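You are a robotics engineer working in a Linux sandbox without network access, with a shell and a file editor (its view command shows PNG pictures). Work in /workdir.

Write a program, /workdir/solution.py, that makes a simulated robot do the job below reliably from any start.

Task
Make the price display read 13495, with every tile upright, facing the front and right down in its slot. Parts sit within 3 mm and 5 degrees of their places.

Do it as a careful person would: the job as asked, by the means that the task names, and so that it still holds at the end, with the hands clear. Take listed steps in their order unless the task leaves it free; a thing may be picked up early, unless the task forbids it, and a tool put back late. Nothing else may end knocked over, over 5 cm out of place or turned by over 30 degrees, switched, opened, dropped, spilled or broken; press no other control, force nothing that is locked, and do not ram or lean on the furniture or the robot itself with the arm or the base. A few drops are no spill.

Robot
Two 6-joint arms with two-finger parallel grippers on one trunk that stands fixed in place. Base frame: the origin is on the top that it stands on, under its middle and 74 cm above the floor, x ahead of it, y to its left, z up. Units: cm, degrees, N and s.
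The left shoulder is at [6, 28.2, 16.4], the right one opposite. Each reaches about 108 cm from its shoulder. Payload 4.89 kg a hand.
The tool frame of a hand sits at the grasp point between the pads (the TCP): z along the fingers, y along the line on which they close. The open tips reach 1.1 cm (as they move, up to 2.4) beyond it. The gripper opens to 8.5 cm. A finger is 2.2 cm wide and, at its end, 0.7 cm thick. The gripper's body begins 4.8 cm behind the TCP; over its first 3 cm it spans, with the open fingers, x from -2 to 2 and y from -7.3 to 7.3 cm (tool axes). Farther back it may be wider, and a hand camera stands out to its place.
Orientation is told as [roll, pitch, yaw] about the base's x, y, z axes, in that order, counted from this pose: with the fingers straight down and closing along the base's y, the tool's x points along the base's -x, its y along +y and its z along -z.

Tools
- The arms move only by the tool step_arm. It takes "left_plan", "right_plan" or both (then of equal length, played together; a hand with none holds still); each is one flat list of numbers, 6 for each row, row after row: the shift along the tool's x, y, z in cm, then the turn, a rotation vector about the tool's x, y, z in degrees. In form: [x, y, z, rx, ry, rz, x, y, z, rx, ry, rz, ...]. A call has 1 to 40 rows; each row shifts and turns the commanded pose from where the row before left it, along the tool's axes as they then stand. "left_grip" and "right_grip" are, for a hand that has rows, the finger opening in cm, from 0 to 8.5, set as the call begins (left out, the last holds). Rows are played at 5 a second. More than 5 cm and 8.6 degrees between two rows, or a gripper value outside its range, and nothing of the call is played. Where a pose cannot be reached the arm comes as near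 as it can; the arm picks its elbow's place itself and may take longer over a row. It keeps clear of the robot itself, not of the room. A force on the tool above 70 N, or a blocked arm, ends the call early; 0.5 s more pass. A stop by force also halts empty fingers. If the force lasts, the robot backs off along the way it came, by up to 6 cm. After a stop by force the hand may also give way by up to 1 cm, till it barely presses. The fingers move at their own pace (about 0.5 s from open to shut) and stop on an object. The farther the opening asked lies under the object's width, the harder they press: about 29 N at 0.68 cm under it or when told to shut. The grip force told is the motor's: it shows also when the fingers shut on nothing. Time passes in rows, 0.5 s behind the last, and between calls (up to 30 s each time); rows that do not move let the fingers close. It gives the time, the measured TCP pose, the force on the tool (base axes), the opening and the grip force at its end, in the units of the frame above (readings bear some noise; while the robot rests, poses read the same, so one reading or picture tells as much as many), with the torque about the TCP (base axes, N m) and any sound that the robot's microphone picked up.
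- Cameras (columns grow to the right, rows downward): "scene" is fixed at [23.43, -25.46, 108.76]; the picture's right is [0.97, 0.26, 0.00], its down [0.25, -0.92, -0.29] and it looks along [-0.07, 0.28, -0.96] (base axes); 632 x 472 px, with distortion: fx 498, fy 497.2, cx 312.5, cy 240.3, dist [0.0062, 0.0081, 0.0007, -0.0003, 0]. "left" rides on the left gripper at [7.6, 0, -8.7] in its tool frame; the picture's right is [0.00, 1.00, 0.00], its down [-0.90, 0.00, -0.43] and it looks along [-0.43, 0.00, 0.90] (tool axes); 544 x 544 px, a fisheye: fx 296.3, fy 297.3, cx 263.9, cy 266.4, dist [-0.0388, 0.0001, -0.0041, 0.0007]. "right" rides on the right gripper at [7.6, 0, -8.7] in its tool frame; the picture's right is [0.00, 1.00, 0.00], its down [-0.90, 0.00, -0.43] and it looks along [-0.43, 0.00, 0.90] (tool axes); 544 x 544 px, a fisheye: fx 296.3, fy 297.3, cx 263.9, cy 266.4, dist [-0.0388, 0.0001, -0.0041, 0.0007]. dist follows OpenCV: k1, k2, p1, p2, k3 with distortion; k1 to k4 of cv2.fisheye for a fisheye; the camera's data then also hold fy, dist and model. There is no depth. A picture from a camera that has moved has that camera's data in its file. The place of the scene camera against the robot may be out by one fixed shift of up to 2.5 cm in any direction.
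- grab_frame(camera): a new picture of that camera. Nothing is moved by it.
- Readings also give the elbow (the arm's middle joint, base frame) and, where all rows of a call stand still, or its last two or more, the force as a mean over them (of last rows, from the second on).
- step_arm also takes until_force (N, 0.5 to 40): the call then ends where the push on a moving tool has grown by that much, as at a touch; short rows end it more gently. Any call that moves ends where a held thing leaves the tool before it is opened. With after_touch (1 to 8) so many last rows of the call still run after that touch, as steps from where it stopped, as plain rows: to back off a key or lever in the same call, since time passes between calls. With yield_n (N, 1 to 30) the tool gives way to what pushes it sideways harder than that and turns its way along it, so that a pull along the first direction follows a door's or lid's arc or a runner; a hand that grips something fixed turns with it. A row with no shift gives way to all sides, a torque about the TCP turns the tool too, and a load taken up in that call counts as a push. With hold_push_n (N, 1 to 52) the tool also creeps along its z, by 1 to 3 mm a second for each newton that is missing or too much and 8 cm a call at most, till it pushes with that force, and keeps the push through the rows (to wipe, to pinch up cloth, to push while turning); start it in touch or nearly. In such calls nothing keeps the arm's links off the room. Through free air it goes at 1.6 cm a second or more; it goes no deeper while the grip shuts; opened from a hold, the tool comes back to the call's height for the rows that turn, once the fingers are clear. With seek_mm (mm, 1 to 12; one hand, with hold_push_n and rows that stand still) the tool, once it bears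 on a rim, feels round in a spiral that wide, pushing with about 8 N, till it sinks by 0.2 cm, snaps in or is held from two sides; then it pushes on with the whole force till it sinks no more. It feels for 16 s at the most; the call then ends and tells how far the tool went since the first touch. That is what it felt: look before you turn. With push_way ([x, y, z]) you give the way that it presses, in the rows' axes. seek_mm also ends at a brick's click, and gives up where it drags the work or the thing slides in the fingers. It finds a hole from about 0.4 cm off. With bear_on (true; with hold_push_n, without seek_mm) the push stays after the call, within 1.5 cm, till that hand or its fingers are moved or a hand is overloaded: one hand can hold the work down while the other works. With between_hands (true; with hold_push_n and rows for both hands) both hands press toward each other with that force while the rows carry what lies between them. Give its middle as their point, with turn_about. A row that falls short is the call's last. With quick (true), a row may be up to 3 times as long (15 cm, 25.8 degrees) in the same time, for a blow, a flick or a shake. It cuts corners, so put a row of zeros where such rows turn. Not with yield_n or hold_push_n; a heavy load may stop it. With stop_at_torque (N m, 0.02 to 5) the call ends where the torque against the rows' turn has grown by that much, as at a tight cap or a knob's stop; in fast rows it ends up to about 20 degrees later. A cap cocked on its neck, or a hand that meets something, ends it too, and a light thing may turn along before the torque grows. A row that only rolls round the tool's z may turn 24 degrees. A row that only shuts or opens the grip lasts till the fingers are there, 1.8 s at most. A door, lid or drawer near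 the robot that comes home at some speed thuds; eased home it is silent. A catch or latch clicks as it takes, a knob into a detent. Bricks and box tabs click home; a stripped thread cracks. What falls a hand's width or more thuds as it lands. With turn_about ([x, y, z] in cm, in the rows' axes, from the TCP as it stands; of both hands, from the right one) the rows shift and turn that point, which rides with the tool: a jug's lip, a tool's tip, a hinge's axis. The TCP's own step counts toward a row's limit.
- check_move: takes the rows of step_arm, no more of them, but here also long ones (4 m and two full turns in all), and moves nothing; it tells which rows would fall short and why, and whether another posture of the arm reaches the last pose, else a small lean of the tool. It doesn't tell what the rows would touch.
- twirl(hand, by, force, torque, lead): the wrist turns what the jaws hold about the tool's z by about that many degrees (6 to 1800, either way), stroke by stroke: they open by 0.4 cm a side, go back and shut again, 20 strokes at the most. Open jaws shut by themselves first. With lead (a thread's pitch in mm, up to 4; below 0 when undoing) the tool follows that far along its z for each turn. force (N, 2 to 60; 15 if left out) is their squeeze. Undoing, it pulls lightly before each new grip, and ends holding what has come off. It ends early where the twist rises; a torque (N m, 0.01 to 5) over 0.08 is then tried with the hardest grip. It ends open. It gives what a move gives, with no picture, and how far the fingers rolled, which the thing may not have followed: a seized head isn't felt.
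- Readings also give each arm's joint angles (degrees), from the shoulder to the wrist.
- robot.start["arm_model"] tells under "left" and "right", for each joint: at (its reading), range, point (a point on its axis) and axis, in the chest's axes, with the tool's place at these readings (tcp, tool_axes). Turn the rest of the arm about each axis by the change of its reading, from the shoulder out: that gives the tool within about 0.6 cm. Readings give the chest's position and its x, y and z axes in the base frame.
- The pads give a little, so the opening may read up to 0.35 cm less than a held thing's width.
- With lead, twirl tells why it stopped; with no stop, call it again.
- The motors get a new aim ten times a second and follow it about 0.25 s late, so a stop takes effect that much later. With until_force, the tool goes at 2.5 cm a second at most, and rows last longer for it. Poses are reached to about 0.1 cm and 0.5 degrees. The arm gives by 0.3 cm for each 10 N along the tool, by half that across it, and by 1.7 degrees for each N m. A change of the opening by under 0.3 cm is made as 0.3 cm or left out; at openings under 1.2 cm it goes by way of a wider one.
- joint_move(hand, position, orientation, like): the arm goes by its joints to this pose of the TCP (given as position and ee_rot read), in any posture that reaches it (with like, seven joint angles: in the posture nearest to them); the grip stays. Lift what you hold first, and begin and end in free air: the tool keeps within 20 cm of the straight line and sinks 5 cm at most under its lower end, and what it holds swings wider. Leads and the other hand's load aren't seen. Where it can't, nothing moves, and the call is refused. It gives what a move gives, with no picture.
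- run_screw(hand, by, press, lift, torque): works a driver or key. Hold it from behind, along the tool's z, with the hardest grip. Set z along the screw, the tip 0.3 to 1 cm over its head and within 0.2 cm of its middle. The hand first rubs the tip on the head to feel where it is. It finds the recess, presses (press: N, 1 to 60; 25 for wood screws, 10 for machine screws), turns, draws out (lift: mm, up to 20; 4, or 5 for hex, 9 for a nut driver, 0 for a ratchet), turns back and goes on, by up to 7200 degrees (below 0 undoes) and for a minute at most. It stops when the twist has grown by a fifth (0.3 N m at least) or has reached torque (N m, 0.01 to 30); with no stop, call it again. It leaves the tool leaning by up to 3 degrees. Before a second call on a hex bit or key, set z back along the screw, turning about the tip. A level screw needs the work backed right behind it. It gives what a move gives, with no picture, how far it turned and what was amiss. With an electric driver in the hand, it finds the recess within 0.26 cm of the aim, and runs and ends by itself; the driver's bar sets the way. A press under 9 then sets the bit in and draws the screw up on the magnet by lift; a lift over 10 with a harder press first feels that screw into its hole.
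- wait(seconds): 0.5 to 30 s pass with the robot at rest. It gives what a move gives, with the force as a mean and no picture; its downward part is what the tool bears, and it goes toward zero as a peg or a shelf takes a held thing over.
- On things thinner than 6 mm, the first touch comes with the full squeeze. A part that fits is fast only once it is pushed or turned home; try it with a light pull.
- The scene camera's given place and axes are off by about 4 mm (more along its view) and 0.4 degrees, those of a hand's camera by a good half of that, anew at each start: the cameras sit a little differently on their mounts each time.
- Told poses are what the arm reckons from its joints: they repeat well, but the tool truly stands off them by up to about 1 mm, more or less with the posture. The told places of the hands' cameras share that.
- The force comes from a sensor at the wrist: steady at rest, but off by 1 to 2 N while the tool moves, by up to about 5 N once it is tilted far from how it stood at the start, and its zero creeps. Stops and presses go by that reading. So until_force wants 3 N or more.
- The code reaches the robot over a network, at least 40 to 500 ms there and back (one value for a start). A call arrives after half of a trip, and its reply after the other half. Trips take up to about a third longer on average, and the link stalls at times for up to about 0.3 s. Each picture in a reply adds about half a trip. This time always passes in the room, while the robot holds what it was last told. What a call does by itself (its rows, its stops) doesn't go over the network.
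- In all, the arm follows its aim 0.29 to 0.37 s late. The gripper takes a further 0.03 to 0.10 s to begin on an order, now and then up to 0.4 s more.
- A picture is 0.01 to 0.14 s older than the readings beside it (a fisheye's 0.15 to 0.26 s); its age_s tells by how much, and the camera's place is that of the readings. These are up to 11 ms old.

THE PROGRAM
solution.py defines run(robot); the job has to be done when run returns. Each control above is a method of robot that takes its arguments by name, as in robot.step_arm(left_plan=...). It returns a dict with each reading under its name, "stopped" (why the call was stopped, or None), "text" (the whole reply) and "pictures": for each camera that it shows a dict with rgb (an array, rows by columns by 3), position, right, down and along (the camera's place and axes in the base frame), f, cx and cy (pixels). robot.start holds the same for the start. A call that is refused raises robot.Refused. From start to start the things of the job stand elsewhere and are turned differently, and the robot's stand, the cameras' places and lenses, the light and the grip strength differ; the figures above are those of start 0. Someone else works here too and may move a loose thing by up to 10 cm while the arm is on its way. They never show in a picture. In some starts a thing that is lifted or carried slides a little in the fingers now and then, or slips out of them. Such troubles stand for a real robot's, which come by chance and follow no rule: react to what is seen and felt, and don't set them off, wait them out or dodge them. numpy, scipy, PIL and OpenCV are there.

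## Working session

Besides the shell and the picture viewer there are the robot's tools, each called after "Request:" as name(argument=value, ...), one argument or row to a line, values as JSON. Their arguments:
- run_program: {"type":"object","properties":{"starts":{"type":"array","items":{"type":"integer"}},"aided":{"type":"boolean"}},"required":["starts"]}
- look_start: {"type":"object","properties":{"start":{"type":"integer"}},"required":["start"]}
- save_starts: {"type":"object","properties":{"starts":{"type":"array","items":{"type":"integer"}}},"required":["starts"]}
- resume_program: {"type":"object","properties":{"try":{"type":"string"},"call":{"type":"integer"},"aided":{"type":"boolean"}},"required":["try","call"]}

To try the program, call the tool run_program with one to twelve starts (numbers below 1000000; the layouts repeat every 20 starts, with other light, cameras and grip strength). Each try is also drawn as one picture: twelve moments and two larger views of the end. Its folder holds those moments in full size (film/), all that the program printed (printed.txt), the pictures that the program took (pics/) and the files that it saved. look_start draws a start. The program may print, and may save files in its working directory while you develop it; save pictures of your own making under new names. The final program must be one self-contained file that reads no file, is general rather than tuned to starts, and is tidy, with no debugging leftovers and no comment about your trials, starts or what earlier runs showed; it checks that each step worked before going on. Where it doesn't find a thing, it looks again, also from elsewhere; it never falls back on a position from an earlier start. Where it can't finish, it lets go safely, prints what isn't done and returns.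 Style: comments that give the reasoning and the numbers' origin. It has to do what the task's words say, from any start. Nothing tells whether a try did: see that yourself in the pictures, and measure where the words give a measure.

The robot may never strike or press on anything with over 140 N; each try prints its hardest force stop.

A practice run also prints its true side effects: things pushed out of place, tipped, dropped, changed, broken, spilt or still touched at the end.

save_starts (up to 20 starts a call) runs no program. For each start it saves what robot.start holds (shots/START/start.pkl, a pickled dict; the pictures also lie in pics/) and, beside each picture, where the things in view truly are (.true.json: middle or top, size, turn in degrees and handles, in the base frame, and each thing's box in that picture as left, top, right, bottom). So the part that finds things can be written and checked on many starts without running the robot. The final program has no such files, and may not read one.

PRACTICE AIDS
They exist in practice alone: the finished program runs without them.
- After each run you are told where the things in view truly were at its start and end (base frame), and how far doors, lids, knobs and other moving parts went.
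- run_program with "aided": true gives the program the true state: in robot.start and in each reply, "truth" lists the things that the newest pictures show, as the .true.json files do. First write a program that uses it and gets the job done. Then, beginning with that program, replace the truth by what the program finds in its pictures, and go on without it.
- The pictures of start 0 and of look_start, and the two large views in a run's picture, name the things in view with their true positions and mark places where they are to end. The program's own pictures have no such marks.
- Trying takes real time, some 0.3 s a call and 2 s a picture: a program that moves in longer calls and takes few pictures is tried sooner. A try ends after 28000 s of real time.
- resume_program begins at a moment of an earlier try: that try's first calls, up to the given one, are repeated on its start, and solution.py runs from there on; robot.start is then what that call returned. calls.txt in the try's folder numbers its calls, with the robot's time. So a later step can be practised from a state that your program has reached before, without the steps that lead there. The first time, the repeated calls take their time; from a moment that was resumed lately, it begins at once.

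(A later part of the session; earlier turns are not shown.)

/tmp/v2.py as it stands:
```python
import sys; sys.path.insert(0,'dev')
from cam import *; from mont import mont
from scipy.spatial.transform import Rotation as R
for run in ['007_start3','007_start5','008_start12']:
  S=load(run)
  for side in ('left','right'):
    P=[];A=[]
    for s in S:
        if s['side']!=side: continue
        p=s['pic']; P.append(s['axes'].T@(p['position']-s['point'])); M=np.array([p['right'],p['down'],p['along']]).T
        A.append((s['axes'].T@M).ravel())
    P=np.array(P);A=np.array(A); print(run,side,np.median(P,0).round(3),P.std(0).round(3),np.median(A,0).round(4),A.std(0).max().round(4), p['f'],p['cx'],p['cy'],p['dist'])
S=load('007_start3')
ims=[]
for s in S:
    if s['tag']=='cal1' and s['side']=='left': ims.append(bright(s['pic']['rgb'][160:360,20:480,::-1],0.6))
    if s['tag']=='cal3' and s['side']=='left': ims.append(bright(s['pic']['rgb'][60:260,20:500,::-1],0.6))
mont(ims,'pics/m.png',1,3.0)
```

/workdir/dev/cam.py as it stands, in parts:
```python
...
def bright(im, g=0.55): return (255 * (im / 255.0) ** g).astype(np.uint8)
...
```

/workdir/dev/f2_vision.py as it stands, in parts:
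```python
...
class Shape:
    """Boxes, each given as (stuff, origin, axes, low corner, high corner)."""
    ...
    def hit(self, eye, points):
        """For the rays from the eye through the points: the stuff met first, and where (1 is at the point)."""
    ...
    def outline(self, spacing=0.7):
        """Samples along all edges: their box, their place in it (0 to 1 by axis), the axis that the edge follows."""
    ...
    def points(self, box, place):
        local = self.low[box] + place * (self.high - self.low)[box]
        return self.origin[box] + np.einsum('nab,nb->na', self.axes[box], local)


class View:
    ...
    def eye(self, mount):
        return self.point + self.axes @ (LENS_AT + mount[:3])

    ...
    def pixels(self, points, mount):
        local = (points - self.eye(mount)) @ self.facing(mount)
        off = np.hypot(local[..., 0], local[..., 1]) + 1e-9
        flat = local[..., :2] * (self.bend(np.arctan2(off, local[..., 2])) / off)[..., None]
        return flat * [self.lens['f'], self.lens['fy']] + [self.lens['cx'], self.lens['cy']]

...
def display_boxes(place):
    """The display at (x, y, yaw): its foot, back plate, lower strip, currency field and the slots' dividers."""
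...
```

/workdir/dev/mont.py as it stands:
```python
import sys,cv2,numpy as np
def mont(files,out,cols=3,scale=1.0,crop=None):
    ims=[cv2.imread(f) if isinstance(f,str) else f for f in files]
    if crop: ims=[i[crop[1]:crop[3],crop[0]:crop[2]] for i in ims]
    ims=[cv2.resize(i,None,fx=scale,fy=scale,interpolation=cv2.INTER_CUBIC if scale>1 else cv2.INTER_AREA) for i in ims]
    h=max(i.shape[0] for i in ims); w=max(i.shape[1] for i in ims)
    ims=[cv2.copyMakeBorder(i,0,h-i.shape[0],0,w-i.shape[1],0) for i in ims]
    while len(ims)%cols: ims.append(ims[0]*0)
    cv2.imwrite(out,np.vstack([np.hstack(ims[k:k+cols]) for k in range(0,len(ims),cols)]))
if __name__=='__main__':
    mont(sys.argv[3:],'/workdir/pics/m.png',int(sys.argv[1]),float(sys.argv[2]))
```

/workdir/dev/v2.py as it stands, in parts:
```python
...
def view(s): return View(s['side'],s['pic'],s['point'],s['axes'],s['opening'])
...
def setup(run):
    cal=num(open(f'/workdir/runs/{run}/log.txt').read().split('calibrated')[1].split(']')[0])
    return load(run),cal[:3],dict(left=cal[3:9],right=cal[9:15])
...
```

```bash
cd /workdir; cat dev/f2_vision.py
```

```text
# ---------------------------------------------------------------------------------------------------- seeing shapes

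# What things are made of, and roughly its colour. No edge is looked for beside what is IGNORED.
BENCH, BLACK, BLUE, WHITE, WOOD, IGNORED = range(6)
COLOUR = np.array([[150, 155, 155], [40, 40, 42], [20, 45, 115], [235, 235, 230], [185, 135, 75], [0, 0, 0]], float)


class Shape:
    """Boxes, each given as (stuff, origin, axes, low corner, high corner)."""

    def __init__(self, boxes):
        self.stuff, self.origin, self.axes, self.low, self.high = (np.array(column) for column in zip(*boxes))

    def hit(self, eye, points):
        """For the rays from the eye through the points: the stuff met first, and where (1 is at the point)."""
        start = np.einsum('mba,mb->ma', self.axes, eye - self.origin)
        rays = ((points - eye) @ self.axes.transpose(1, 0, 2).reshape(3, -1)).reshape(len(points), -1, 3) + 1e-12
        a, b = (self.low - start) / rays, (self.high - start) / rays
        enter, leave = np.minimum(a, b).max(2), np.maximum(a, b).min(2)
        enter[(enter > leave) | (enter < 0)] = np.inf
        first = enter.min(1)
        return np.where(np.isfinite(first), self.stuff[enter.argmin(1)], BENCH), first

    def outline(self, spacing=0.7):
        """Samples along all edges: their box, their place in it (0 to 1 by axis), the axis that the edge follows."""
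        samples = []
        for box, size in enumerate(self.high - self.low):
            for axis, corner in product(range(3), product((0.0, 1.0), repeat=2)):
                count = int(size[axis] / spacing + 0.5)
                samples += [(box, *np.insert(corner, axis, (k + 0.5) / count), axis) for k in range(count)]
        samples = np.array(samples)
        return samples[:, 0].astype(int), samples[:, 1:4], samples[:, 4].astype(int)

    def points(self, box, place):
        local = self.low[box] + place * (self.high - self.low)[box]
        return self.origin[box] + np.einsum('nab,nb->na', self.axes[box], local)


class View:
    """A picture of a hand camera.

    The camera's place is reckoned from the TCP's and from a mount: the shift and the rotation vector by which the
    camera sits off its nominal place. What is seen and where the fingers go then share the arm's own errors.
    """

    def __init__(self, side, picture, point, axes, opening):
        self.side, self.point, self.axes, self.lens = side, point, axes, picture
        self.image = picture['rgb'].astype(np.float32)
        # The gripper's body, its fingers and a tile between them hide part of the picture.
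        self.hand = [(IGNORED, point, axes, (-2.5, -9, -8), (2.5, 9, -2))]
        for y in (opening / 2 - 0.2, -opening / 2 - 2.2):
            self.hand.append((IGNORED, point, axes, (-1.3, y, -5), (1.3, y + 2.4, 2.7)))
        if abs(opening - THICKNESS) < 0.25:
            self.hand.append((IGNORED, point, axes, (-8, -0.45, 0), (7, 0.45, 14)))

    def eye(self, mount):
        return self.point + self.axes @ (LENS_AT + mount[:3])

    def facing(self, mount):
        return self.axes @ Rotation.from_rotvec(mount[3:], degrees=True).as_matrix() @ LENS_AXES

    def bend(self, angle):
        """OpenCV's fisheye model; its polynomial is held beyond the rim of the picture."""
        return angle * np.polyval([*self.lens['dist'][::-1], 1], np.minimum(angle, 1.2) ** 2)

    def pixels(self, points, mount):
        local = (points - self.eye(mount)) @ self.facing(mount)
        off = np.hypot(local[..., 0], local[..., 1]) + 1e-9
        flat = local[..., :2] * (self.bend(np.arctan2(off, local[..., 2])) / off)[..., None]
        return flat * [self.lens['f'], self.lens['fy']] + [self.lens['cx'], self.lens['cy']]

    def rays(self, pixels, mount):
        flat = (pixels - [self.lens['cx'], self.lens['cy']]) / [self.lens['f'], self.lens['fy']]
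        bent, angles = np.linalg.norm(flat, axis=-1, keepdims=True) + 1e-9, np.linspace(0, 1.2, 100)
        angle = np.interp(bent, self.bend(angles), angles)
        return np.c_[flat / bent * np.sin(angle), np.cos(angle)] @ self.facing(mount).T

    def inside(self, pixels):
        """The fisheye's circle lies whole within the 544 px of the picture up to this radius."""
        return np.linalg.norm(pixels - [self.lens['cx'], self.lens['cy']], axis=-1) < 255

    def colours(self, pixels):
        flat = pixels.reshape(-1, pixels.shape[-2], 2).astype(np.float32)
        return cv2.remap(self.image, flat, None, cv2.INTER_CUBIC).reshape(*pixels.shape[:-1], 3)

    def edges(self, mount, shape, scene, samples, reach):
        """Look for a shape's outline within reach pixels of where it should be.

        Gives the box, place, pixel and edge normal of the samples that were found, and how many should show.
        """
        box, place, axis = samples
        eye, points, along = self.eye(mount), shape.points(box, place), shape.axes[box, :, axis]
        pixels = self.pixels(points, mount)
        across = np.cross(points - eye, along)      # scaled to one pixel
        across *= (np.linalg.norm(points - eye, axis=1) / np.linalg.norm(across, axis=1) / self.lens['f'])[:, None]
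        # An edge shows where nothing hides it and it parts two stuffs that reach on for 2 px to either side.
        seen = np.flatnonzero(self.inside(pixels))
        if len(seen):
            seen = seen[scene.hit(eye, points[seen])[1] > 0.998]
        if len(seen):
            far_a, a, b, far_b = (scene.hit(eye, points[seen] + k * across[seen])[0] for k in (-2, -0.1, 0.1, 2))
            clean = (a != b) & (a == far_a) & (b == far_b) & (a != IGNORED) & (b != IGNORED)
            seen, a, b = seen[clean], a[clean], b[clean]
        box, place, points, pixels, along, across = (v[seen] for v in (box, place, points, pixels, along, across))
        if not len(seen):
            return box, place, pixels, pixels, 0
        tangent = self.pixels(points + 0.01 * along, mount) - pixels
        tangent /= np.linalg.norm(tangent, axis=1)[:, None]
        normal = tangent[:, ::-1] * [1, -1]
        normal *= np.sign(np.sum(normal * (self.pixels(points + across, mount) - pixels), 1))[:, None]
        offsets = np.arange(-reach - 2, reach + 2.1, 0.5)
        line = pixels[:, None] + offsets[:, None] * normal[:, None]
        profiles = np.mean([self.colours(line + k * tangent[:, None]) for k in (-1, 0, 1)], 0)
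        shift, sharp = find_steps(profiles, offsets, a, b)
        return box[sharp], place[sharp], (pixels + shift[:, None] * normal)[sharp], normal[sharp], len(seen)

    def ink(self, mount, centre, right, up, half_width, half_height):
        """How much darker than its ground a patch of a plane is, as seen square on, GRAIN cm to the pixel."""
        across, down = (np.arange(-round(h / GRAIN), round(h / GRAIN) + 1) * GRAIN for h in (half_width, half_height))
        pixels = self.pixels(centre + across[None, :, None] * right - down[:, None, None] * up, mount)
        face = self.colours(pixels)[..., 0] * self.inside(pixels)
        ground = cv2.morphologyEx(face, cv2.MORPH_CLOSE, np.ones((13, 13)))     # 2 cm: wider than any stroke
        return (ground - face) / (ground + 20)


def find_steps(profiles, offsets, a, b):
    """Where in each row of colours stuff a gives way to stuff b, and whether there is a clear step at all."""
    contrast = COLOUR[b] - COLOUR[a]
    dark_a, dark_b = np.isin(a, (BLACK, BLUE)), np.isin(b, (BLACK, BLUE))
    # Blue and black differ by their tint; which is brighter depends on the light.
    way = contrast - (dark_a & dark_b)[:, None] * contrast.mean(1, keepdims=True)
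    level = np.einsum('nkc,nc->nk', profiles, way) / np.sum(way * contrast, 1)[:, None]
    slope = 2 * gaussian_filter1d(level, 1.2, axis=1, order=1, mode='nearest')
    # A tile in shade is darker than the bench, so any change of colour counts there.
    tile = (a == WHITE) | (b == WHITE)
    slope[tile] = np.linalg.norm(gaussian_filter1d(profiles[tile], 1.2, axis=1, order=1, mode='nearest'), axis=2) / 50
    # The steepest place, with the nearer ones favoured, refined by a parabola through its neighbours.
    peak = 4 + np.argmax((slope * (1 - 0.5 * (offsets / offsets[-1]) ** 2))[:, 4:-4], axis=1)
    before, top, after = (slope[np.arange(len(peak)), peak + k] for k in (-1, 0, 1))
    shift = offsets[peak] + 0.25 * np.clip((after - before) / np.maximum(2 * top - before - after, 1e-6), -2, 2)
    # The lens blurs light, not grey levels, which moves an edge by about 0.4 px into its dark side.
    return shift - 0.4 * (1 * dark_b - dark_a), (top > 0.05) & (top >= np.maximum(before, after))


def fit(views, model, guess, spread, others, reaches):
    """Move a model's outline onto the edges in the pictures, looking within fewer pixels in each round.

    model(x) gives boxes and camera mounts; spread says how far x may be from the guess; others may hide the boxes.
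    Gives x and the share of the outline that lies within a pixel of an edge (less, if little of it is in view).
    """
    guess = np.array(guess, float)
    x, samples, stiffness = guess.copy(), Shape(model(guess)[0]).outline(), np.power(spread, -2.0)

    def misses(y):
        boxes, mounts = model(y)
        shape = Shape(boxes)
        return np.concatenate([np.sum((view.pixels(shape.points(box, place), mounts[view.side]) - pixels) * normal, 1)
                               for view, (box, place, pixels, normal, _) in zip(views, found)])

    for reach in reaches:
        boxes, mounts = model(x)
        found = [view.edges(mounts[view.side], Shape(boxes), Shape([*boxes, *view.hand, *others]), samples, reach)
                 for view in views]
        slopes = np.array([(misses(x + 1e-3 * e) - misses(x)) / 1e-3 for e in np.eye(len(x))])
        for scale in (1, 0.5, 0.25, 0.25):      # Cauchy weights, narrowed step by step, shed the stray edges
            miss = misses(x)
            weighted = slopes / (1 + (miss / (scale * reach)) ** 2)
            x -= np.linalg.solve(weighted @ slopes.T + np.diag(stiffness), weighted @ miss + stiffness * (x - guess))
    return x, np.sum(np.abs(misses(x)) < 1) / (sum(count for *_, count in found) + 20)


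def display_boxes(place):
    """The display at (x, y, yaw): its foot, back plate, lower strip, currency field and the slots' dividers."""
    parts = [(BLACK, (-5.25, -19.15, 0.4), (5.25, 19.15, 1.4)), (BLUE, (-0.6, -19.2, 1.4), (-0.2, 19.2, MOUTH_Z)),
             (BLUE, (-0.2, -19.2, 1.4), (0.8, 19.2, 5.4)), (BLUE, (-0.2, -19.2, 5.4), (0.8, -12.4, MOUTH_Z))]
    dividers = FIRST_SLOT + SLOT_PITCH * (np.arange(5) + 0.5)
    parts += [(BLUE, (-0.2, right - 0.7, 5.4), (0.8, right + 0.7, MOUTH_Z)) for right in dividers]
    return [(stuff, np.array([*place[:2], 0]), turn(UP, place[2] - 90), low, high) for stuff, low, high in parts]


def bench_grid(xs, ys):
    return np.stack(np.meshgrid(xs, ys, 0, indexing='ij'), -1)[:, :, 0]


def seek_line(grid, weights, half, yaws):
    """(score, x, y, yaw) of the line, 2 * half long, with the most weight on it and the least just beyond it."""
    cell = grid[1, 0, 0] - grid[0, 0, 0]
    along, middle, lines = np.arange(-1.2 * half, 1.2 * half, cell / 2), int(1.2 * half / cell) + 2, []
    on_line = np.abs(along) < half
    for yaw in yaws:
        kernel = np.zeros((2 * middle + 1, 2 * middle + 1))
        cells = np.round(middle + along[:, None] * turn(UP, yaw)[:2, 0] / cell).astype(int)
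        np.add.at(kernel, tuple(cells.T), np.where(on_line, 1, -1) / on_line.sum())
        score = cv2.filter2D(weights, -1, kernel, borderType=cv2.BORDER_CONSTANT)
        lines.append((score.max(), *grid[np.unravel_index(score.argmax(), score.shape)][:2], yaw))
    return max(lines)


def seek_display(views, mounts):
    """A score (0 to 1) and rough place of the display: a line, as long as it, that is blue up to its height."""
    grid, blue = bench_grid(np.arange(-10, 70, 0.5), np.arange(-60, 70, 0.5)), 0
    levels = [(z, 0.1) for z in np.linspace(2, 12, 10)] + [(0, -0.3), (13.5, -0.3)]
    for view, (z, weight) in product(views, levels):
        pixels = view.pixels(grid + z * UP, mounts[view.side])
        rgb = view.colours(pixels)
        # The plate has about twice as much blue as red or green; a colour cast gives under a fifth more.
        excess = (rgb[..., 2] - rgb[..., :2].max(-1)) / (rgb[..., 2] + 20)
        blue += weight * np.clip(4 * (excess - 0.2), 0, 1) * view.inside(pixels) / len(views)
    score, *place = seek_line(grid, blue, 19.2, range(44, 137, 2))      # its front is within 45 degrees of the tiles'
    return score, np.array(place)


def find_corner(view, mount, corner):
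    """How far under its expected place the lower corner of a held tile shows; 0 if it does not show.

    The camera sees the tile edge on, as a white strip that ends at that corner.
    """
    drops, sideways = np.arange(-3, 5, 0.025), np.arange(-0.7, 0.71, 0.025)
    points = corner - drops[:, None, None] * UP + sideways[:, None] * view.axes[:, 1]
    level = gaussian_filter(view.colours(view.pixels(points, mount)) @ [1.0, 0.5, -0.5], (8, 1.5), mode='nearest')
    strip = level[:, np.abs(sideways) < 0.13].mean(1) - level[:, np.abs(sideways) > 0.45].mean(1)
    fall = strip[:-24] - strip[24:]     # over 0.6 cm; grain and shading make well under 18 grey levels of that
    return drops[12 + fall.argmax()] if fall.max() > 18 else 0.0


def tile_shaped(view, mount):
    """Guesses (centre, axes) for tiles that lie anyhow: light, even patches that a tile's face would just fill."""
    steep = np.sqrt(sum(gaussian_filter(view.image, (1, 1, 0), order) ** 2 for order in ((1, 0, 0), (0, 1, 0))).sum(2))
    rectangle = np.array([[1, 1, 0], [-1, 1, 0], [-1, -1, 0], [1, -1, 0]]) * HALF_TILE[[1, 2, 0]]
    guesses = []
    for limit in (2, 4, 8, 16):     # grey levels a pixel: white on a light bench is faint, white on black strong
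        even = cv2.morphologyEx((steep < limit).astype(np.uint8), cv2.MORPH_OPEN, np.ones((3, 3)))
        _, labels, stats, _ = cv2.connectedComponentsWithStats(even, connectivity=4)
        # A face covers from some 150 px, seen aslant, to 15000 px, seen square on from 18 cm.
        for label in np.flatnonzero((stats[:, 4] > 150) & (stats[:, 4] < 15000)):
            patch = cv2.dilate((labels == label).astype(np.uint8), np.ones((5, 5)))
            rim = cv2.findContours(patch, cv2.RETR_EXTERNAL, cv2.CHAIN_APPROX_NONE)[0][0][:, 0]
            if view.image[patch > 0].mean() < 80 or not view.inside(rim).all():
                continue
            # Edges are straight in the picture of a pinhole camera that is aimed at the patch.
            rays = view.rays(rim, mount)
            facing = Rotation.align_vectors(rays.mean(0), UP)[0].as_matrix()
            local = rays @ facing
            hull = cv2.convexHull((local[:, :2] / local[:, 2:]).astype(np.float32))
            corners = cv2.approxPolyN(hull, 4)[0]
            if len(corners) != 4 or cv2.contourArea(hull) < 0.85 * cv2.contourArea(corners):
                continue
            for first in (0, 1):
                _, *solutions = cv2.solvePnPGeneric(np.roll(rectangle, first, 0), corners.astype(float), np.eye(3),
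                                                    None, flags=cv2.SOLVEPNP_IPPE)
                for rotation, shift, error in zip(*solutions):
                    centre = view.eye(mount) + facing @ shift[:, 0]
                    axes = (facing @ cv2.Rodrigues(rotation)[0])[:, [2, 0, 1]]
                    # Within 3 px of a tile's corners, and resting on the bench or on something low.
                    if error[0] * view.lens['f'] < 3 and -3 < centre[2] - np.abs(axes[2]) @ HALF_TILE < 5:
                        guesses.append((centre, axes))
    return guesses


def fit_tile(views, mounts, centre, axes, others):
    """(share, centre, axes) of a loose tile near a guess. Its upper face is fitted, as its sides hardly show."""
    def model(x):
        half, rotation = HALF_TILE * [0.02, 1, 1], Rotation.from_rotvec(x[3:], degrees=True).as_matrix()
        return [(WHITE, centre + x[:3], rotation @ axes, -half, half)], mounts

    x, share = fit(views, model, np.zeros(6), [1.5] * 3 + [10] * 3, others, (10, 6, 3, 2))
    _, face, turned, *_ = model(x)[0][0]
    seen_side = np.mean([np.sign((view.eye(mounts[view.side]) - face) @ turned[:, 0]) for view in views])
    middle = face - HALF_TILE[0] * seen_side * turned[:, 0]
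    if middle[2] - np.abs(turned[2]) @ HALF_TILE < -0.6:    # partly within the bench: no tile
        share = 0
    elif middle[2] < 0.6 and abs(turned[2, 0]) > np.cos(np.radians(5)):     # nothing is so low as to prop it
        middle[2] = HALF_TILE[0]
        turned = Rotation.align_vectors(np.sign(turned[2, 0]) * UP, turned[:, 0])[0].as_matrix() @ turned
    return share, middle, turned


def fit_edgewise(views, mounts, spot, ground, others):
    """(share, centre, axes) of a tile that stands on a long edge near a spot, on a ground of this height.

    Its faces are mostly shaded or hidden, but its upper edge is a thin line that is white in all views.
    """
    def model(x):
        centre, axes = np.array([*x[:2], ground + HALF_TILE[1]]), turn(UP, x[2])[:, [1, 2, 0]]
        return [(WHITE, centre, axes, -HALF_TILE, HALF_TILE)], mounts

    grid, white = bench_grid(*(np.arange(-20, 20, 0.2) + middle for middle in spot)), 0
    for view in views:
        pixels = view.pixels(grid + (ground + WIDTH) * UP, mounts[view.side])
        grey = view.colours(pixels).min(-1)
        white += view.inside(pixels) * (grey / (np.percentile(grey, 99.5) + 1)) ** 3    # the cube dims the bench
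    thin = cv2.morphologyEx(white, cv2.MORPH_TOPHAT, np.ones((7, 7)))
    line = np.array(seek_line(grid, thin, HALF_TILE[2], range(0, 180, 2))[1:])
    # An end that is in shade lets the line slide along itself by up to 2 cm.
    guesses = [line + along * turn(UP, line[2])[:, 0] for along in (-2, 0, 2)]
    x, share = max((fit(views, model, guess, [1, 1, 3], others, (6, 3, 2)) for guess in guesses), key=lambda r: r[1])
    return share, *model(x)[0][0][1:3]


def same_place(a, b, reach):
    """Whether two (centre, axes) are within reach and 16 degrees of one another, half turns aside."""
    return np.linalg.norm(a[0] - b[0]) < reach and np.abs(np.sum(a[1] * b[1], 0)).min() > 0.96


# ---------------------------------------------------------------------------------------------------- reading digits

GRAIN = 0.15                            # cm to the pixel of a tile's face; about what the cameras resolve
HALF_DIGIT = np.array([16, 20]) * GRAIN
# The middle lines of the digits' strokes, traced from the typeface: x, y, x, y, ... in mm from the tile's middle.
STROKES = [
    [[0, 20, 8, 16, 12, 5, 12, -8, 8, -20, 0, -23, -8, -20, -12, -8, -12, 5, -8, 16, 0, 20]],
    [[-11, 13, 2, 20, 2, -22], [-11, -22, 14, -23]],
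    [[-13, 12, -6, 19, 0, 19, 8, 18, 12, 9, 8, 1, -7, -12, -14, -23, 13, -24]],
    [[-13, 13, -7, 19, 1, 20, 9, 17, 11, 9, 5, -1, -2, -1, 8, -4, 13, -13, 9, -21, -1, -24, -10, -21, -13, -16]],
    [[8, -24, 8, 19, 4, 20, -16, -13, 15, -14]],
    [[11, 20, -11, 19, -11, -1, -3, 2, 6, 2, 12, -3, 13, -14, 8, -21, -1, -24, -9, -21, -12, -17]],
    [[-10, -10, -10, -1, 3, 2, 11, -1, 14, -12, 10, -21, 1, -24, -8, -21, -12, -10, -12, 5, -8, 16, -1, 20, 8, 19,
      12, 15]],
    [[-13, 19, 13, 18, 4, 2, -3, -13, -5, -24]],
    [[-4, -1, -8, 1, -12, 11, -9, 18, 0, 20, 9, 18, 12, 11, 8, 1, -3, -1, -8, -2, -14, -12, -10, -21, 0, -24, 10, -21,
      13, -12, 9, -3, 4, 0]],
    [[10, 6, 10, -3, -3, -6, -11, -3, -14, 8, -10, 17, -1, 20, 8, 17, 12, 6, 12, -9, 8, -20, 1, -24, -8, -23,
      -12, -19]]]
# The half turns that leave a tile's outline as it is.
ALIKE = [frame([0, 0, 0], np.diag(signs)) for signs in ([1, 1, 1], [1, -1, -1], [-1, 1, -1], [-1, -1, 1])]


def draw_digit(strokes):
    """Drawn at 10 px to the mm with strokes 8.2 mm wide, then shrunk to GRAIN and blurred as by the lens."""
    sheet = np.zeros((41 * 15, 33 * 15), np.float32)
    lines = [(np.reshape(stroke, (-1, 2)) * [10, -10] + [247, 307]).astype(np.int32) for stroke in strokes]
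    cv2.polylines(sheet, lines, False, 0.75, 82)
    return cv2.GaussianBlur(cv2.resize(sheet, (33, 41), interpolation=cv2.INTER_AREA), (0, 0), 0.7)


DIGITS = [draw_digit(strokes) for strokes in STROKES]


def match_digits(view, mount, centre, right, up, slack):
    """Correlations by digit, row and column, within a slack (across, up) of the centre of a face.

    A digit correlates with itself by over 0.9 where its plane is known, and with clutter by under 0.6.
    """
    ink = view.ink(mount, centre, right, up, *(HALF_DIGIT + slack))
    return np.array([cv2.matchTemplate(ink + 1, digit, cv2.TM_CCOEFF_NORMED) for digit in DIGITS])


def behind_face(eye, ray):
    """The centre of a racked tile, from the ray to the middle of its face."""
    return eye + ray * (RACKED_Z - eye[2]) / ray[2] - [HALF_TILE[0], 0, 0]


def seek_tiles(view, mount):
    """(score, digit, centre) of racked tiles: planes along y are tried at every cm of x."""
    eye, sights = view.eye(mount), []
    for x in np.arange(10, eye[0] - 8, 1.0):
        centre = np.array([x, eye[1], RACKED_Z])
        scores = match_digits(view, mount, centre, np.array([0, 1, 0]), UP, (45, 0.6))
        best = scores.max((0, 1))
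        for column in np.flatnonzero((best > 0.8) & (best == maximum_filter1d(best, 31))):
            digit, row = np.unravel_index(scores[:, :, column].argmax(), scores.shape[:2])
            ray = centre + GRAIN * np.array([0, column - len(best) // 2, scores.shape[1] // 2 - row]) - eye
            sights.append((best[column], int(digit), behind_face(eye, ray)))
    return sights


def align_digit(view, mount, digit, centre, axes, spread):
    """Shift and turn a tile, within spread, till its face shows the digit best. Gives centre, axes, correlation."""
    def moved(x):
        return centre + axes @ x[:3], axes @ Rotation.from_rotvec(x[3:], degrees=True).as_matrix()

    def standard(image):
        return (image - image.mean()) / (image.std() + 1e-3)

    def misses(x):
        middle, turned = moved(x)
        front, right, up = turned.T
        face = view.ink(mount, middle + HALF_TILE[0] * front, right, up, *HALF_DIGIT)
        return np.r_[(standard(face) - standard(DIGITS[digit])).ravel(), x / spread]

    x = np.zeros(6)
    for _ in range(8):
        slopes = np.array([(misses(x + e) - misses(x - e)) / (2 * e.sum()) for e in np.diag([0.03] * 3 + [0.5] * 3)])
        x -= np.linalg.solve(slopes @ slopes.T, slopes @ misses(x))
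    return *moved(x), 1 - np.mean(misses(x)[:-6] ** 2) / 2


def read_tile(views, mounts, tile):
    """The digit on a loose tile, or None, and its frame turned so that the digit stands upright on the front.

    The price has no 6, so what looks like one is a 9 on its head.
    """
    sights = [(0.7, None, tile)]
    for view, turned in product(views, tile @ ALIKE):
        mount, (front, right, up, centre) = mounts[view.side], turned[:3].T
        if unit(view.eye(mount) - centre) @ front > 0.3:
            scores = match_digits(view, mount, centre + HALF_TILE[0] * front, right, up, (0.9, 0.9))
            sights += [(scores[digit].max(), digit, turned) for digit in range(10) if digit != 6]
    return max(sights, key=lambda sight: sight[0])[1:]
```

```bash
cd /workdir; cat dev/v2.py; for s in 48 49 50 51 52 53 54 55; do echo == $s; grep "^seek\|^calibrated" runs/020_start$s/log.txt | cut -c1-150; grep -m3 "^refit" runs/020_start$s/log.txt; done
```

```text
import sys; sys.path.insert(0,'/workdir/dev')
import numpy as np, cv2, pickle, time, re
np.set_printoptions(suppress=True,linewidth=170,precision=3)
from cam import load,label,bright,grid
from mont import mont
for f in ('f1_motion','f2_vision','f3_job'): exec(open(f'/workdir/dev/{f}.py').read())
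def view(s): return View(s['side'],s['pic'],s['point'],s['axes'],s['opening'])
num=lambda t:np.array([float(v) for v in re.findall(r'-?\d+\.?\d*(?:e[-+]\d+)?',t)])
def setup(run):
    cal=num(open(f'/workdir/runs/{run}/log.txt').read().split('calibrated')[1].split(']')[0])
    return load(run),cal[:3],dict(left=cal[3:9],right=cal[9:15])
def draw(im,v,mount,c,A,col):
    P=np.array([c+A@(HALF_TILE*[0,a,b]) for a,b in ((1,1),(-1,1),(-1,-1),(1,-1),(1,1))])
    P=np.concatenate([np.linspace(a,b,6) for a,b in zip(P,P[1:])])
    cv2.polylines(im,[(v.pixels(P,mount)*16).astype(np.int32)],False,col,1,cv2.LINE_AA,4)
def crop(s,M,p,r=90,k=2,im=None):
    v=view(s); x,y=v.pixels(np.array(p,float),M[v.side]).astype(int).clip(r,544-r)
    im=np.ascontiguousarray(s['pic']['rgb'][...,::-1]) if im is None else im
    return cv2.resize(im[y-r:y+r,x-r:x+r],None,fx=k,fy=k,interpolation=cv2.INTER_CUBIC)
== 48
seek 0.72 [21.5  9.5 90. ]
calibrated [21.71  8.98 90.39  0.01  0.04 -0.11 -0.14 -0.23 -0.09  0.25 -0.09 -0.5  -0.11 -0.09  0.1 ] 0.89 12
refit [ 0.17 -0.36  0.67] [21.67  9.14 90.67] share 0.61
refit [-0.07 -0.06  0.3 ] [21.64  8.92 90.69] share 0.7
refit [-0.   -0.01 -0.26] [21.63  8.91 90.43] share 0.71
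== 49
seek 0.65 [15.   8.5 94. ]
calibrated [15.31  7.08 94.39 -0.31 -0.31  0.16  0.09 -0.13 -0.14 -0.14  0.08 -0.18  0.27 -0.12  0.07] 0.91 12
refit [ 0.53 -1.27 -0.58] [15.53  7.23 93.42] share 0.41
refit [0.   0.04 0.25] [15.32  7.12 94.64] share 0.8
refit [ 0.02 -0.15 -0.28] [15.34  6.96 94.35] share 0.77
== 50
seek 0.67 [16.5 10.  96. ]
calibrated [16.99 10.2  95.79  0.35  0.12 -0.17 -0.19 -0.13 -0.22 -0.17 -0.09 -0.28 -0.08 -0.14  0.15] 0.73 12
seek 0.75 [17.  8. 96.]
refit [ 0.24  0.63 -0.22] [16.74 10.63 95.78] share 0.57
refit [-0.04  0.24  0.35] [16.95 10.44 96.14] share 0.63
refit [-0.06 -0.11 -0.2 ] [16.89 10.33 95.94] share 0.59
== 51
seek 0.54 [22.  16.5 92. ]
calibrated [22.06 16.55 93.45 -0.32 -0.17  0.79 -0.2   0.05  0.04  0.04 -0.06  0.08  0.07 -0.24 -0.09] 0.89 12
refit [-0.04 -0.02  1.31] [21.96 16.48 93.31] share 0.54
refit [-0.02 -0.06  0.09] [22.04 16.49 93.54] share 0.75
refit [ 0.04  0.02 -0.12] [22.08 16.51 93.42] share 0.79
== 52
seek 0.65 [26.   7.5 74. ]
calibrated [26.22  7.14 75.06  0.05 -0.23 -0.12 -0.02  0.09 -0.3   0.03  0.13  0.29 -0.04 -0.17 -0.06] 0.86 12
refit [ 0.36 -0.4   0.72] [26.36  7.1  74.72] share 0.72
refit [-0.08  0.02  0.22] [26.14  7.15 75.28] share 0.75
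refit [ 0.05  0.02 -0.01] [26.19  7.18 75.27] share 0.63
== 53
seek 0.72 [13.  -3.5 88. ]
calibrated [13.24 -3.41 87.93  0.   -0.27 -0.21 -0.11 -0.29 -0.25  0.1   0.06 -0.36  0.   -0.1  -0.21] 0.78 12
refit [ 0.5   0.38 -0.22] [13.5  -3.12 87.78] share 0.71
refit [0.02 0.2  0.58] [13.27 -3.22 88.51] share 0.74
refit [ 0.   -0.07 -0.09] [13.27 -3.29 88.42] share 0.73
== 54
seek 0.66 [19.5  6.  88. ]
calibrated [19.72  5.72 88.09  0.22 -0.02 -0.69 -0.06 -0.43 -0.18 -0.19 -0.02 -0.29  0.06 -0.06  0.04] 0.78 12
refit [ 0.38 -0.37 -0.27] [19.88  5.63 87.73] share 0.54
refit [0.08 0.11 0.14] [19.8   5.83 88.23] share 0.76
refit [-0.09 -0.36 -0.15] [19.71  5.47 88.08] share 0.74
== 55
seek 0.7 [22.5  7.  84. ]
calibrated [22.57  6.36 83.44  0.36  0.14 -0.28 -0.01 -0.28  0.12  0.24  0.02 -0.28  0.18 -0.18 -0.02] 0.85 12
seek 0.71 [22.5  8.  84. ]
seek 0.64 [22.  6. 84.]
refit [ 0.02 -0.78 -0.52] [22.52  6.22 83.48] share 0.74
refit [ 0.18 -0.32 -1.82] [22.74  6.04 81.62] share 0.38
refit [ 0.3   0.61 -0.67] [22.8   8.61 83.33] share 0.6
```

```bash
cd /workdir; grep -n "def seek_display" -A22 dev/sol_015.py; sed -n 1,40p runs/020_start55/log.txt | cut -c1-170 | grep -v "^move.*calibrate"; sed -n 276,292p dev/f3_job.py; nproc; cat dev/cam.py | head -30
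```

```text
418:def seek_display(views, mounts):
419-    """A score (0 to 1) and rough place of the display: a line, as long as it, that is blue up to its height."""
420-    grid = np.stack(np.meshgrid(np.arange(-10, 70, 0.5), np.arange(-60, 70, 0.5), 0, indexing='ij'), -1)[:, :, 0]
421-    levels = [(z, 0.1) for z in np.linspace(2, 12, 10)] + [(0, -0.3), (13.5, -0.3)]
422-    blue = 0
423-    for view, (z, weight) in product(views, levels):
424-        pixels = view.pixels(grid + z * UP, mounts[view.side])
425-        rgb = view.colours(pixels)
426-        # The plate has about twice as much blue as red or green; a colour cast gives under a fifth more.
427-        excess = (rgb[..., 2] - rgb[..., :2].max(-1)) / (rgb[..., 2] + 20)
428-        blue += weight * np.clip(4 * (excess - 0.2), 0, 1) * view.inside(pixels) / len(views)
429-    along, places = np.arange(-23, 23.1, 0.25), []
430-    on_plate = np.abs(along) < 19.2
431-    for yaw in range(44, 137, 2):       # its front is within 45 degrees of the tiles'
432-        kernel = np.zeros((97, 97))
433-        cells = np.round(48 + 2 * along[:, None] * turn(UP, yaw)[:2, 0]).astype(int)
434-        np.add.at(kernel, tuple(cells.T), np.where(on_plate, 1, -1) / on_plate.sum())
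435-        score = cv2.filter2D(blue, -1, kernel, borderType=cv2.BORDER_CONSTANT)
436-        places.append((score.max(), *grid[np.unravel_index(score.argmax(), score.shape)][:2], yaw))
437-    score, *place = max(places)
438-    return score, np.array(place)
439-
440-
move right work [ 56.  -24.5  70.    0.  -70.    0. ] -> [ 56.   -24.56  70.03] [-0.3, -69.9, 0.1] F [-0.3, 1.6, -0.4] op 8.52 t 3.5   
move left work [ 56.   24.5  70.    0.  -70.    0. ] -> [55.99 24.55 70.06] [0.2, -70.1, -0.1] F [2.8, 2.2, -2.9] op 8.52 t 6.8   
move left find_display [ 34.   8.  42. -90.   0.   0.] -> [33.98  8.02 42.  ] [-0.2, 0.1, -90.1] F [-0.2, 0.4, -0.6] op 8.52 t 12.1   
move left find_display [  52.   14.   32. -168.  -25.    0.] -> [52.01 13.97 32.01] [0.1, -25.0, -168.1] F [-1.6, 0.4, 1.1] op 8.52 t 15.5   
move left park [ 56.   24.5  70.    0.  -70.    0. ] -> [55.94 24.6  70.08] [-0.2, -70.0, 0.1] F [3.0, 2.2, -2.6] op 8.52 t 22.6   
move right find_display [34. -8. 42. 90.  0.  0.] -> [33.99 -8.03 41.96] [-0.1, 0.0, 90.1] F [0.2, -0.1, -0.2] op 8.52 t 27.9   
move right find_display [ 52. -14.  32. 168. -25.   0.] -> [ 52.08 -14.01  31.95] [0.0, -25.1, 168.2] F [-0.6, -0.1, -0.1] op 8.52 t 31.3   
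tiles {7: [33.8, -4.8, 5.8], 5: [33.7, 29.9, 5.8], 1: [33.9, 14.3, 5.8], 9: [34.2, -27.1, 5.8], 2: [34.2, -19.7, 5.8], 3: [33.9, 37.4, 5.8], 4: [34.3, -11.9, 5.8], 8: [33
seek 0.7 [22.5  7.  84. ]
refit [ 0.02 -0.78 -0.52] [22.52  6.22 83.48] share 0.74
move right park [ 56.  -24.5  70.    0.  -70.    0. ] -> [ 55.81 -24.7   70.01] [0.0, -70.1, 0.0] F [-0.2, 2.0, -0.4] op 8.52 t 52.2   
calibrated [22.57  6.36 83.44  0.36  0.14 -0.28 -0.01 -0.28  0.12  0.24  0.02 -0.28  0.18 -0.18 -0.02] 0.85 12
tiles {7: [33.8, -4.7, 5.8], 5: [33.8, 29.9, 5.8], 9: [34.2, -27.2, 5.8], 2: [34.2, -19.7, 5.8], 1: [33.9, 14.6, 5.8], 3: [34.1, 37.5, 5.8], 4: [34.2, -12.1, 5.8], 8: [33
move left face_display [  42.44    4.07   24.   -172.    -40.      0.  ] -> [42.43  4.02 23.96] [-0.3, -40.2, -171.7] F [-3.3, 0.3, 1.4] op 8.52 t 80.0   
refit [ 0.18 -0.32 -1.82] [22.74  6.04 81.62] share 0.38
move left park [ 56.   24.5  70.    0.  -70.    0. ] -> [55.79 24.4  70.14] [-0.1, -70.3, 0.1] F [2.6, 2.4, -2.9] op 8.52 t 87.4   
move right find_display [34. -8. 42. 90.  0.  0.] -> [34.03 -7.94 42.01] [0.2, -0.1, 89.8] F [0.0, -0.5, 0.2] op 8.52 t 92.7   
move right find_display [ 52. -14.  32. 168. -25.   0.] -> [ 52.05 -13.99  32.03] [-0.3, -24.8, 168.1] F [-1.1, -0.1, 0.2] op 8.52 t 96.2   
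seek 0.71 [22.5  8.  84. ]
refit [ 0.3   0.61 -0.67] [22.8   8.61 83.33] share 0.6
move right face_display [ 42.66   6.28  24.   163.33 -40.     0.  ] -> [42.71  6.3  24.02] [0.2, -40.1, 163.1] F [-0.8, -0.9, 0.2] op 8.52 t 99.1   
refit [0.   0.02 0.44] [22.8   8.62 83.77] share 0.59
heights {}
move right park [ 56.  -24.5  70.    0.  -70.    0. ] -> [ 55.96 -24.46  70.03] [-0.2, -69.9, 0.3] F [-0.5, 1.5, -0.5] op 8.52 t 106.8   
=== plan 0 left (0, 0)
move left take_from_rack [42.94 14.64 20.   90.    0.    0.  ] -> [42.9  14.73 19.98] [0.2, -0.3, 89.9] F [-0.5, 0.3, -0.5] op 2.97 t 112.1   
inspect 1 0.95 [33.86 14.75  5.8 ] [ 0.1 -2.1  0.1]
move left take_from_rack [34.01 14.75 16.   90.13  0.    0.  ] -> [34.03 14.77 16.01] [-0.4, 0.0, 89.9] F [-0.6, 0.8, -0.4] op 2.97 t 113.6   
move left take_from_rack [34.01 14.75  9.9  90.13  0.    0.  ] -> [34.05 14.76  9.98] [-0.2, 0.0, 89.9] F [-0.3, 0.8, 0.0] op 2.97 t 116.7   
move left close_on [34.01 14.75  9.9  90.13  0.    0.  ] -> [34.05 14.76  9.99] [-0.3, 0.0, 90.4] F [0.5, 0.8, 0.4] op 0.39 t 118.4   
move left take_from_rack [34.01 14.75 12.4  90.13  0.    0.  ] -> [34.   14.78 12.49] [-0.2, 0.0, 90.4] F [-0.3, 0.4, -1.1] op 0.39 t 119.7   
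move left sight_foot [24.71 -1.58 27.19 83.77  0.    0.  ] -> [24.65 -1.6  27.21] [0.1, -0.1, 84.0] F [-0.5, 0.6, -0.1] op 0.39 t 123.1   
        if share < 0.6:
            raise Setback('the pictures of the display do not agree')
        self.display, self.mounts = x[:3], model(x)[1]
        self.homes, self.racked = {}, set()     # with the mounts known, the tiles' places are good to 1 mm, not 1 cm
        self.note_tiles(far)

    def face_display(self):
        """A view of the display's whole front. If it is not where it was, it is searched for anew."""
        arm = self.active
        for _ in range(3):
            views = self.view_display(arm, 20, 0, 24, -170, -40)
            if views and self.refit_display(views, 1, (8, 4, 2, 2)):
                return views[0]
            arm = self.other(arm)
            self.find_display([arm])
        raise Setback('the display cannot be read')

2
import numpy as np, cv2, pickle
def project(pic, P):
    P = np.asarray(P, float)
    M = np.array([pic['right'], pic['down'], pic['along']], float)
    q = (P - pic['position']) @ M.T
    x, y, z = q[..., 0], q[..., 1], q[..., 2]
    k = pic['dist']
    if pic['model'] == 'fisheye':
        r = np.maximum(np.hypot(x, y), 1e-9); t = np.arctan2(r, z); t2 = t * t
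        s = t * (1 + t2 * (k[0] + t2 * (k[1] + t2 * (k[2] + t2 * k[3])))) / r
        a, b = x * s, y * s
    else:
        x, y = x / z, y / z; r2 = x * x + y * y
        s = 1 + r2 * (k[0] + r2 * (k[1] + r2 * k[4]))
        a = x * s + 2 * k[2] * x * y + k[3] * (r2 + 2 * x * x); b = y * s + k[2] * (r2 + 2 * y * y) + 2 * k[3] * x * y
    return np.stack([pic['f'] * a + pic['cx'], pic['fy'] * b + pic['cy']], -1)
def rect(pic, o, e1, e2, r1, r2, res, interp=cv2.INTER_CUBIC):
    a = np.arange(r1[0], r1[1], res); b = np.arange(r2[0], r2[1], res)
    P = o + a[None, :, None] * e1 + b[:, None, None] * e2
    uv = project(pic, P).astype(np.float32)
    return cv2.remap(pic['rgb'], uv[..., 0], uv[..., 1], interp)
def grid(im, r1, r2, res, step=1.0, sgn=1):
    im = np.ascontiguousarray(im[..., ::-1])
    for v in np.arange(np.ceil(r1[0] / step) * step, r1[1], step):
        x = int(round((v - r1[0]) / res)); cv2.line(im, (x, 0), (x, 10), (0, 0, 255)); cv2.putText(im, f'{v:g}', (x + 2, 20), 0, 0.4, (0, 0, 255))
    for v in np.arange(np.ceil(r2[0] / step) * step, r2[1], step):
        y = int(round((v - r2[0]) / res)); cv2.line(im, (0, y), (10, y), (0, 0, 255)); cv2.putText(im, f'{sgn*v:g}', (12, y + 4), 0, 0.4, (0, 0, 255))
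    return im
def bright(im, g=0.55): return (255 * (im / 255.0) ** g).astype(np.uint8)
def load(run):
```

```bash
cd /workdir/dev; ls -d ../runs/*/shots.pkl | wc -l; ls ../runs/*/shots.pkl | sed 's/.*runs.//; s/_.*//' | uniq -c; cat > t_ov.py <<'EOF'
from v2 import *
def overlay(s,M,place,col,im=None):
    v=view(s); sh=Shape(display_boxes(place)); box,pl,ax=sh.outline(0.35); P=sh.points(box,pl)
    ok=sh.hit(v.eye(M[v.side]),P)[1]>0.998
    im=cv2.resize(bright(s['pic']['rgb'],0.7)[...,::-1],None,fx=2,fy=2,interpolation=cv2.INTER_CUBIC) if im is None else im
    for p in v.pixels(P[ok],M[v.side])*2+0.5: cv2.circle(im,(int(p[0]),int(p[1])),1,col,-1)
    return im
if __name__=='__main__':
    S,D,M=setup('020_start55')
    print([s['tag'] for s in S][:20])
    s=[s for s in S if s['tag']=='read'][0]
    a=overlay(s,M,D,(0,0,255))[250:800]
    b=overlay(s,M,[22.74,6.04,81.62],(0,255,0))[250:800]
    cv2.imwrite('../pics/m.png',np.vstack([a,b]))
EOF
python t_ov.py
```

```text
93
      1 003
      1 004
      2 005
     10 007
      8 008
      4 009
     12 010
      8 011
      2 012
      8 013
      8 014
     10 015
      8 016
      1 017
      1 018
      1 019
      8 020
['_look', '_look', '_look', '_look', '_look', '_look', '_look', '_look', '_look', '_look', '_look', '_look', '_look', '_look', '_look', '_look', '_look', 'front', 'hover', 'front']Traceback (most recent call last):
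  File "/workdir/dev/t_ov.py", line 11, in <module>
    s=[s for s in S if s['tag']=='read'][0]
      ~~~~~~~~~~~~~~~~~~~~~~~~~~~~~~~~~~^^^
IndexError: list index out of range
```

View /workdir/pics/m.png

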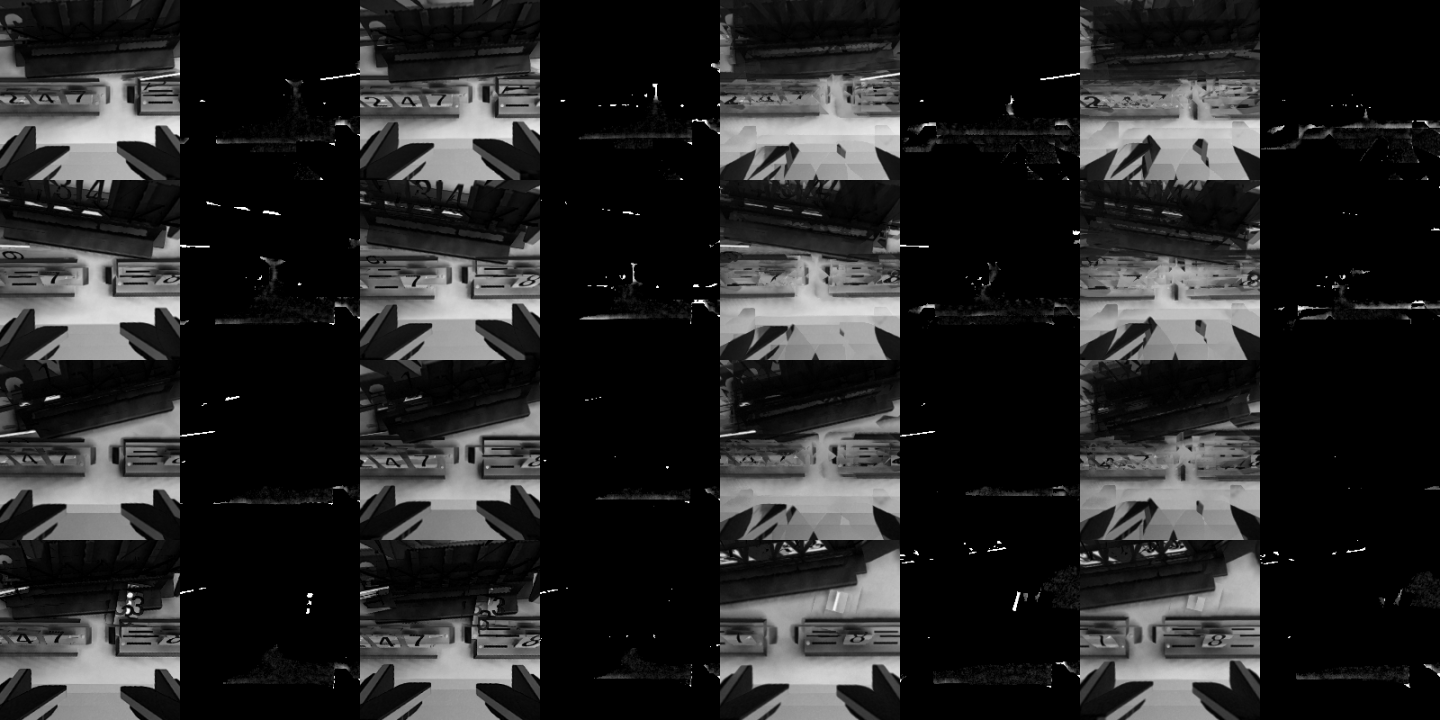

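```bash
cd /workdir/dev; sed -i "s/s=\[s for s in S if s\['tag'\]=='read'\]\[0\]/s=S[12]/" t_ov.py; python t_ov.py
```

```text
['_look', '_look', '_look', '_look', '_look', '_look', '_look', '_look', '_look', '_look', '_look', '_look', '_look', '_look', '_look', '_look', '_look', 'front', 'hover', 'front']
```

View /workdir/pics/m.png

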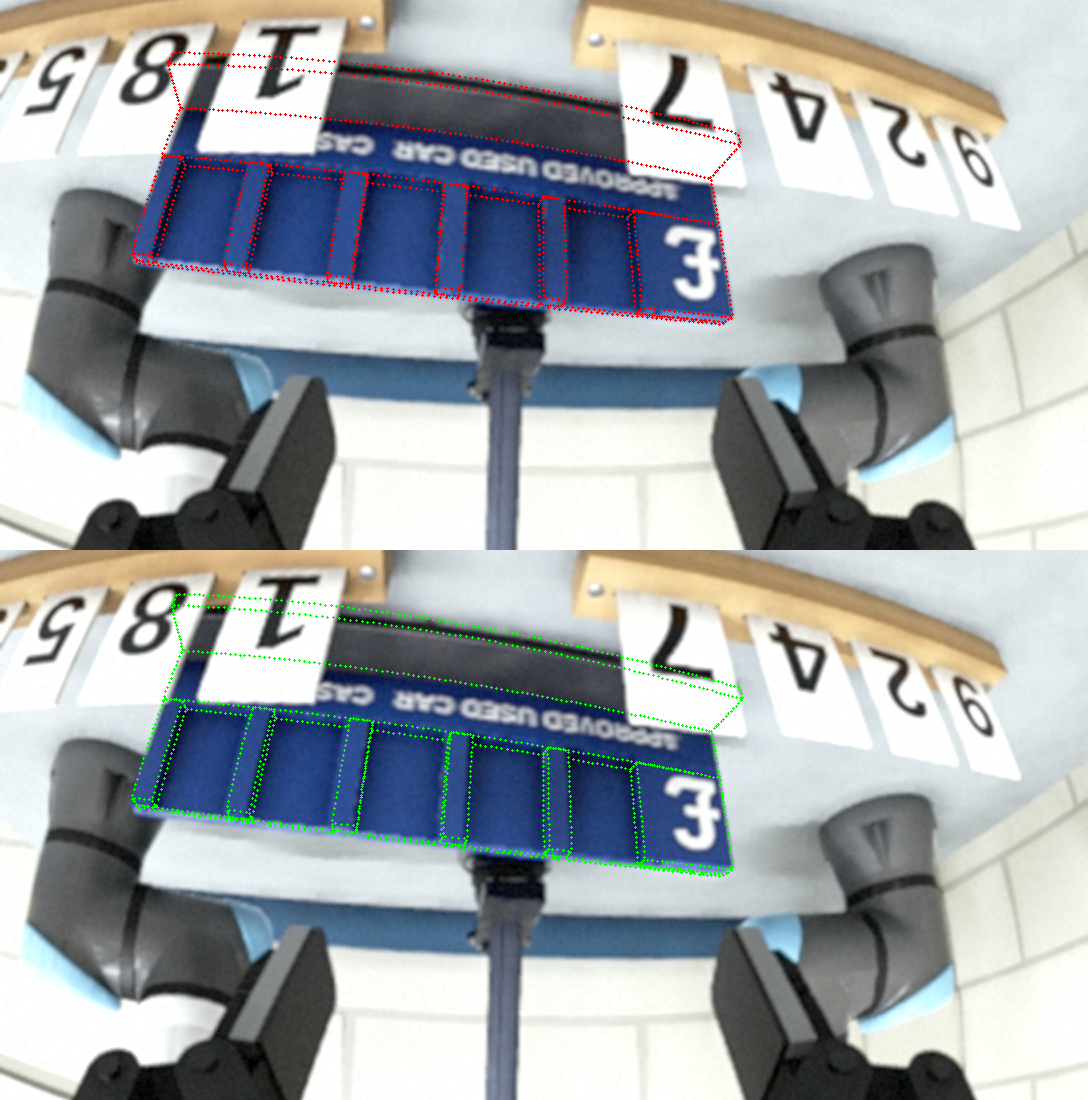

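```bash
cd /workdir/dev; cat > mkdisp.py <<'EOF'
from v2 import *
import glob,os
out={}
for d in sorted(glob.glob('../runs/*/shots.pkl')):
    run=d.split('/')[2]
    if int(run[:3])<7 or int(run[:3]) in (17,18,19): continue
    try: S,D,M=setup(run)
    except Exception as e: print(run,e); continue
    far=[s for s in S[:6] if 'pose' in s and (np.allclose(np.abs(s['pose'][:3]),(34,8,42),atol=.1) or np.allclose(np.abs(s['pose'][:3]),(52,14,32),atol=.1))]
    reads=[i for i,s in enumerate(S) if 'pose' in s and abs(s['pose'][4]+40)<.1]
    T=None
    for s in S:
        for t in s.get('truth') or []:
            if 'display' in t['name'] and T is None: T=t
    print(run,len(S),len(far),reads[:7],D,T and (T['middle'],T.get('turned',T.get('turn'))), [s['tag'] for s in S[:6]] if len(far)!=4 else '')
EOF
python mkdisp.py 2>&1 | cut -c1-200 | awk 'NR%4==1'; python - <<'EOF'
from v2 import *
S,D,M=setup('020_start50'); print(S[0]['truth'][0])
EOF
```

```text
007_start0 list index out of range
007_start4 list index out of range
007_start8 list index out of range
008_start10 list index out of range
008_start14 list index out of range
    print(run,len(S),len(far),reads[:7],D,T and (T['middle'],T.get('turned',T.get('turn'))), [s['tag'] for s in S[:6]] if len(far)!=4 else '')
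{'name': 'price display', 'centre': [17.2, 8.1, 6.2], 'size': [38.4, 10.5, 12.4], 'yaw': 96.0, 'tilt': 0, 'foot_top_z': [0.0, 12.4]}
```

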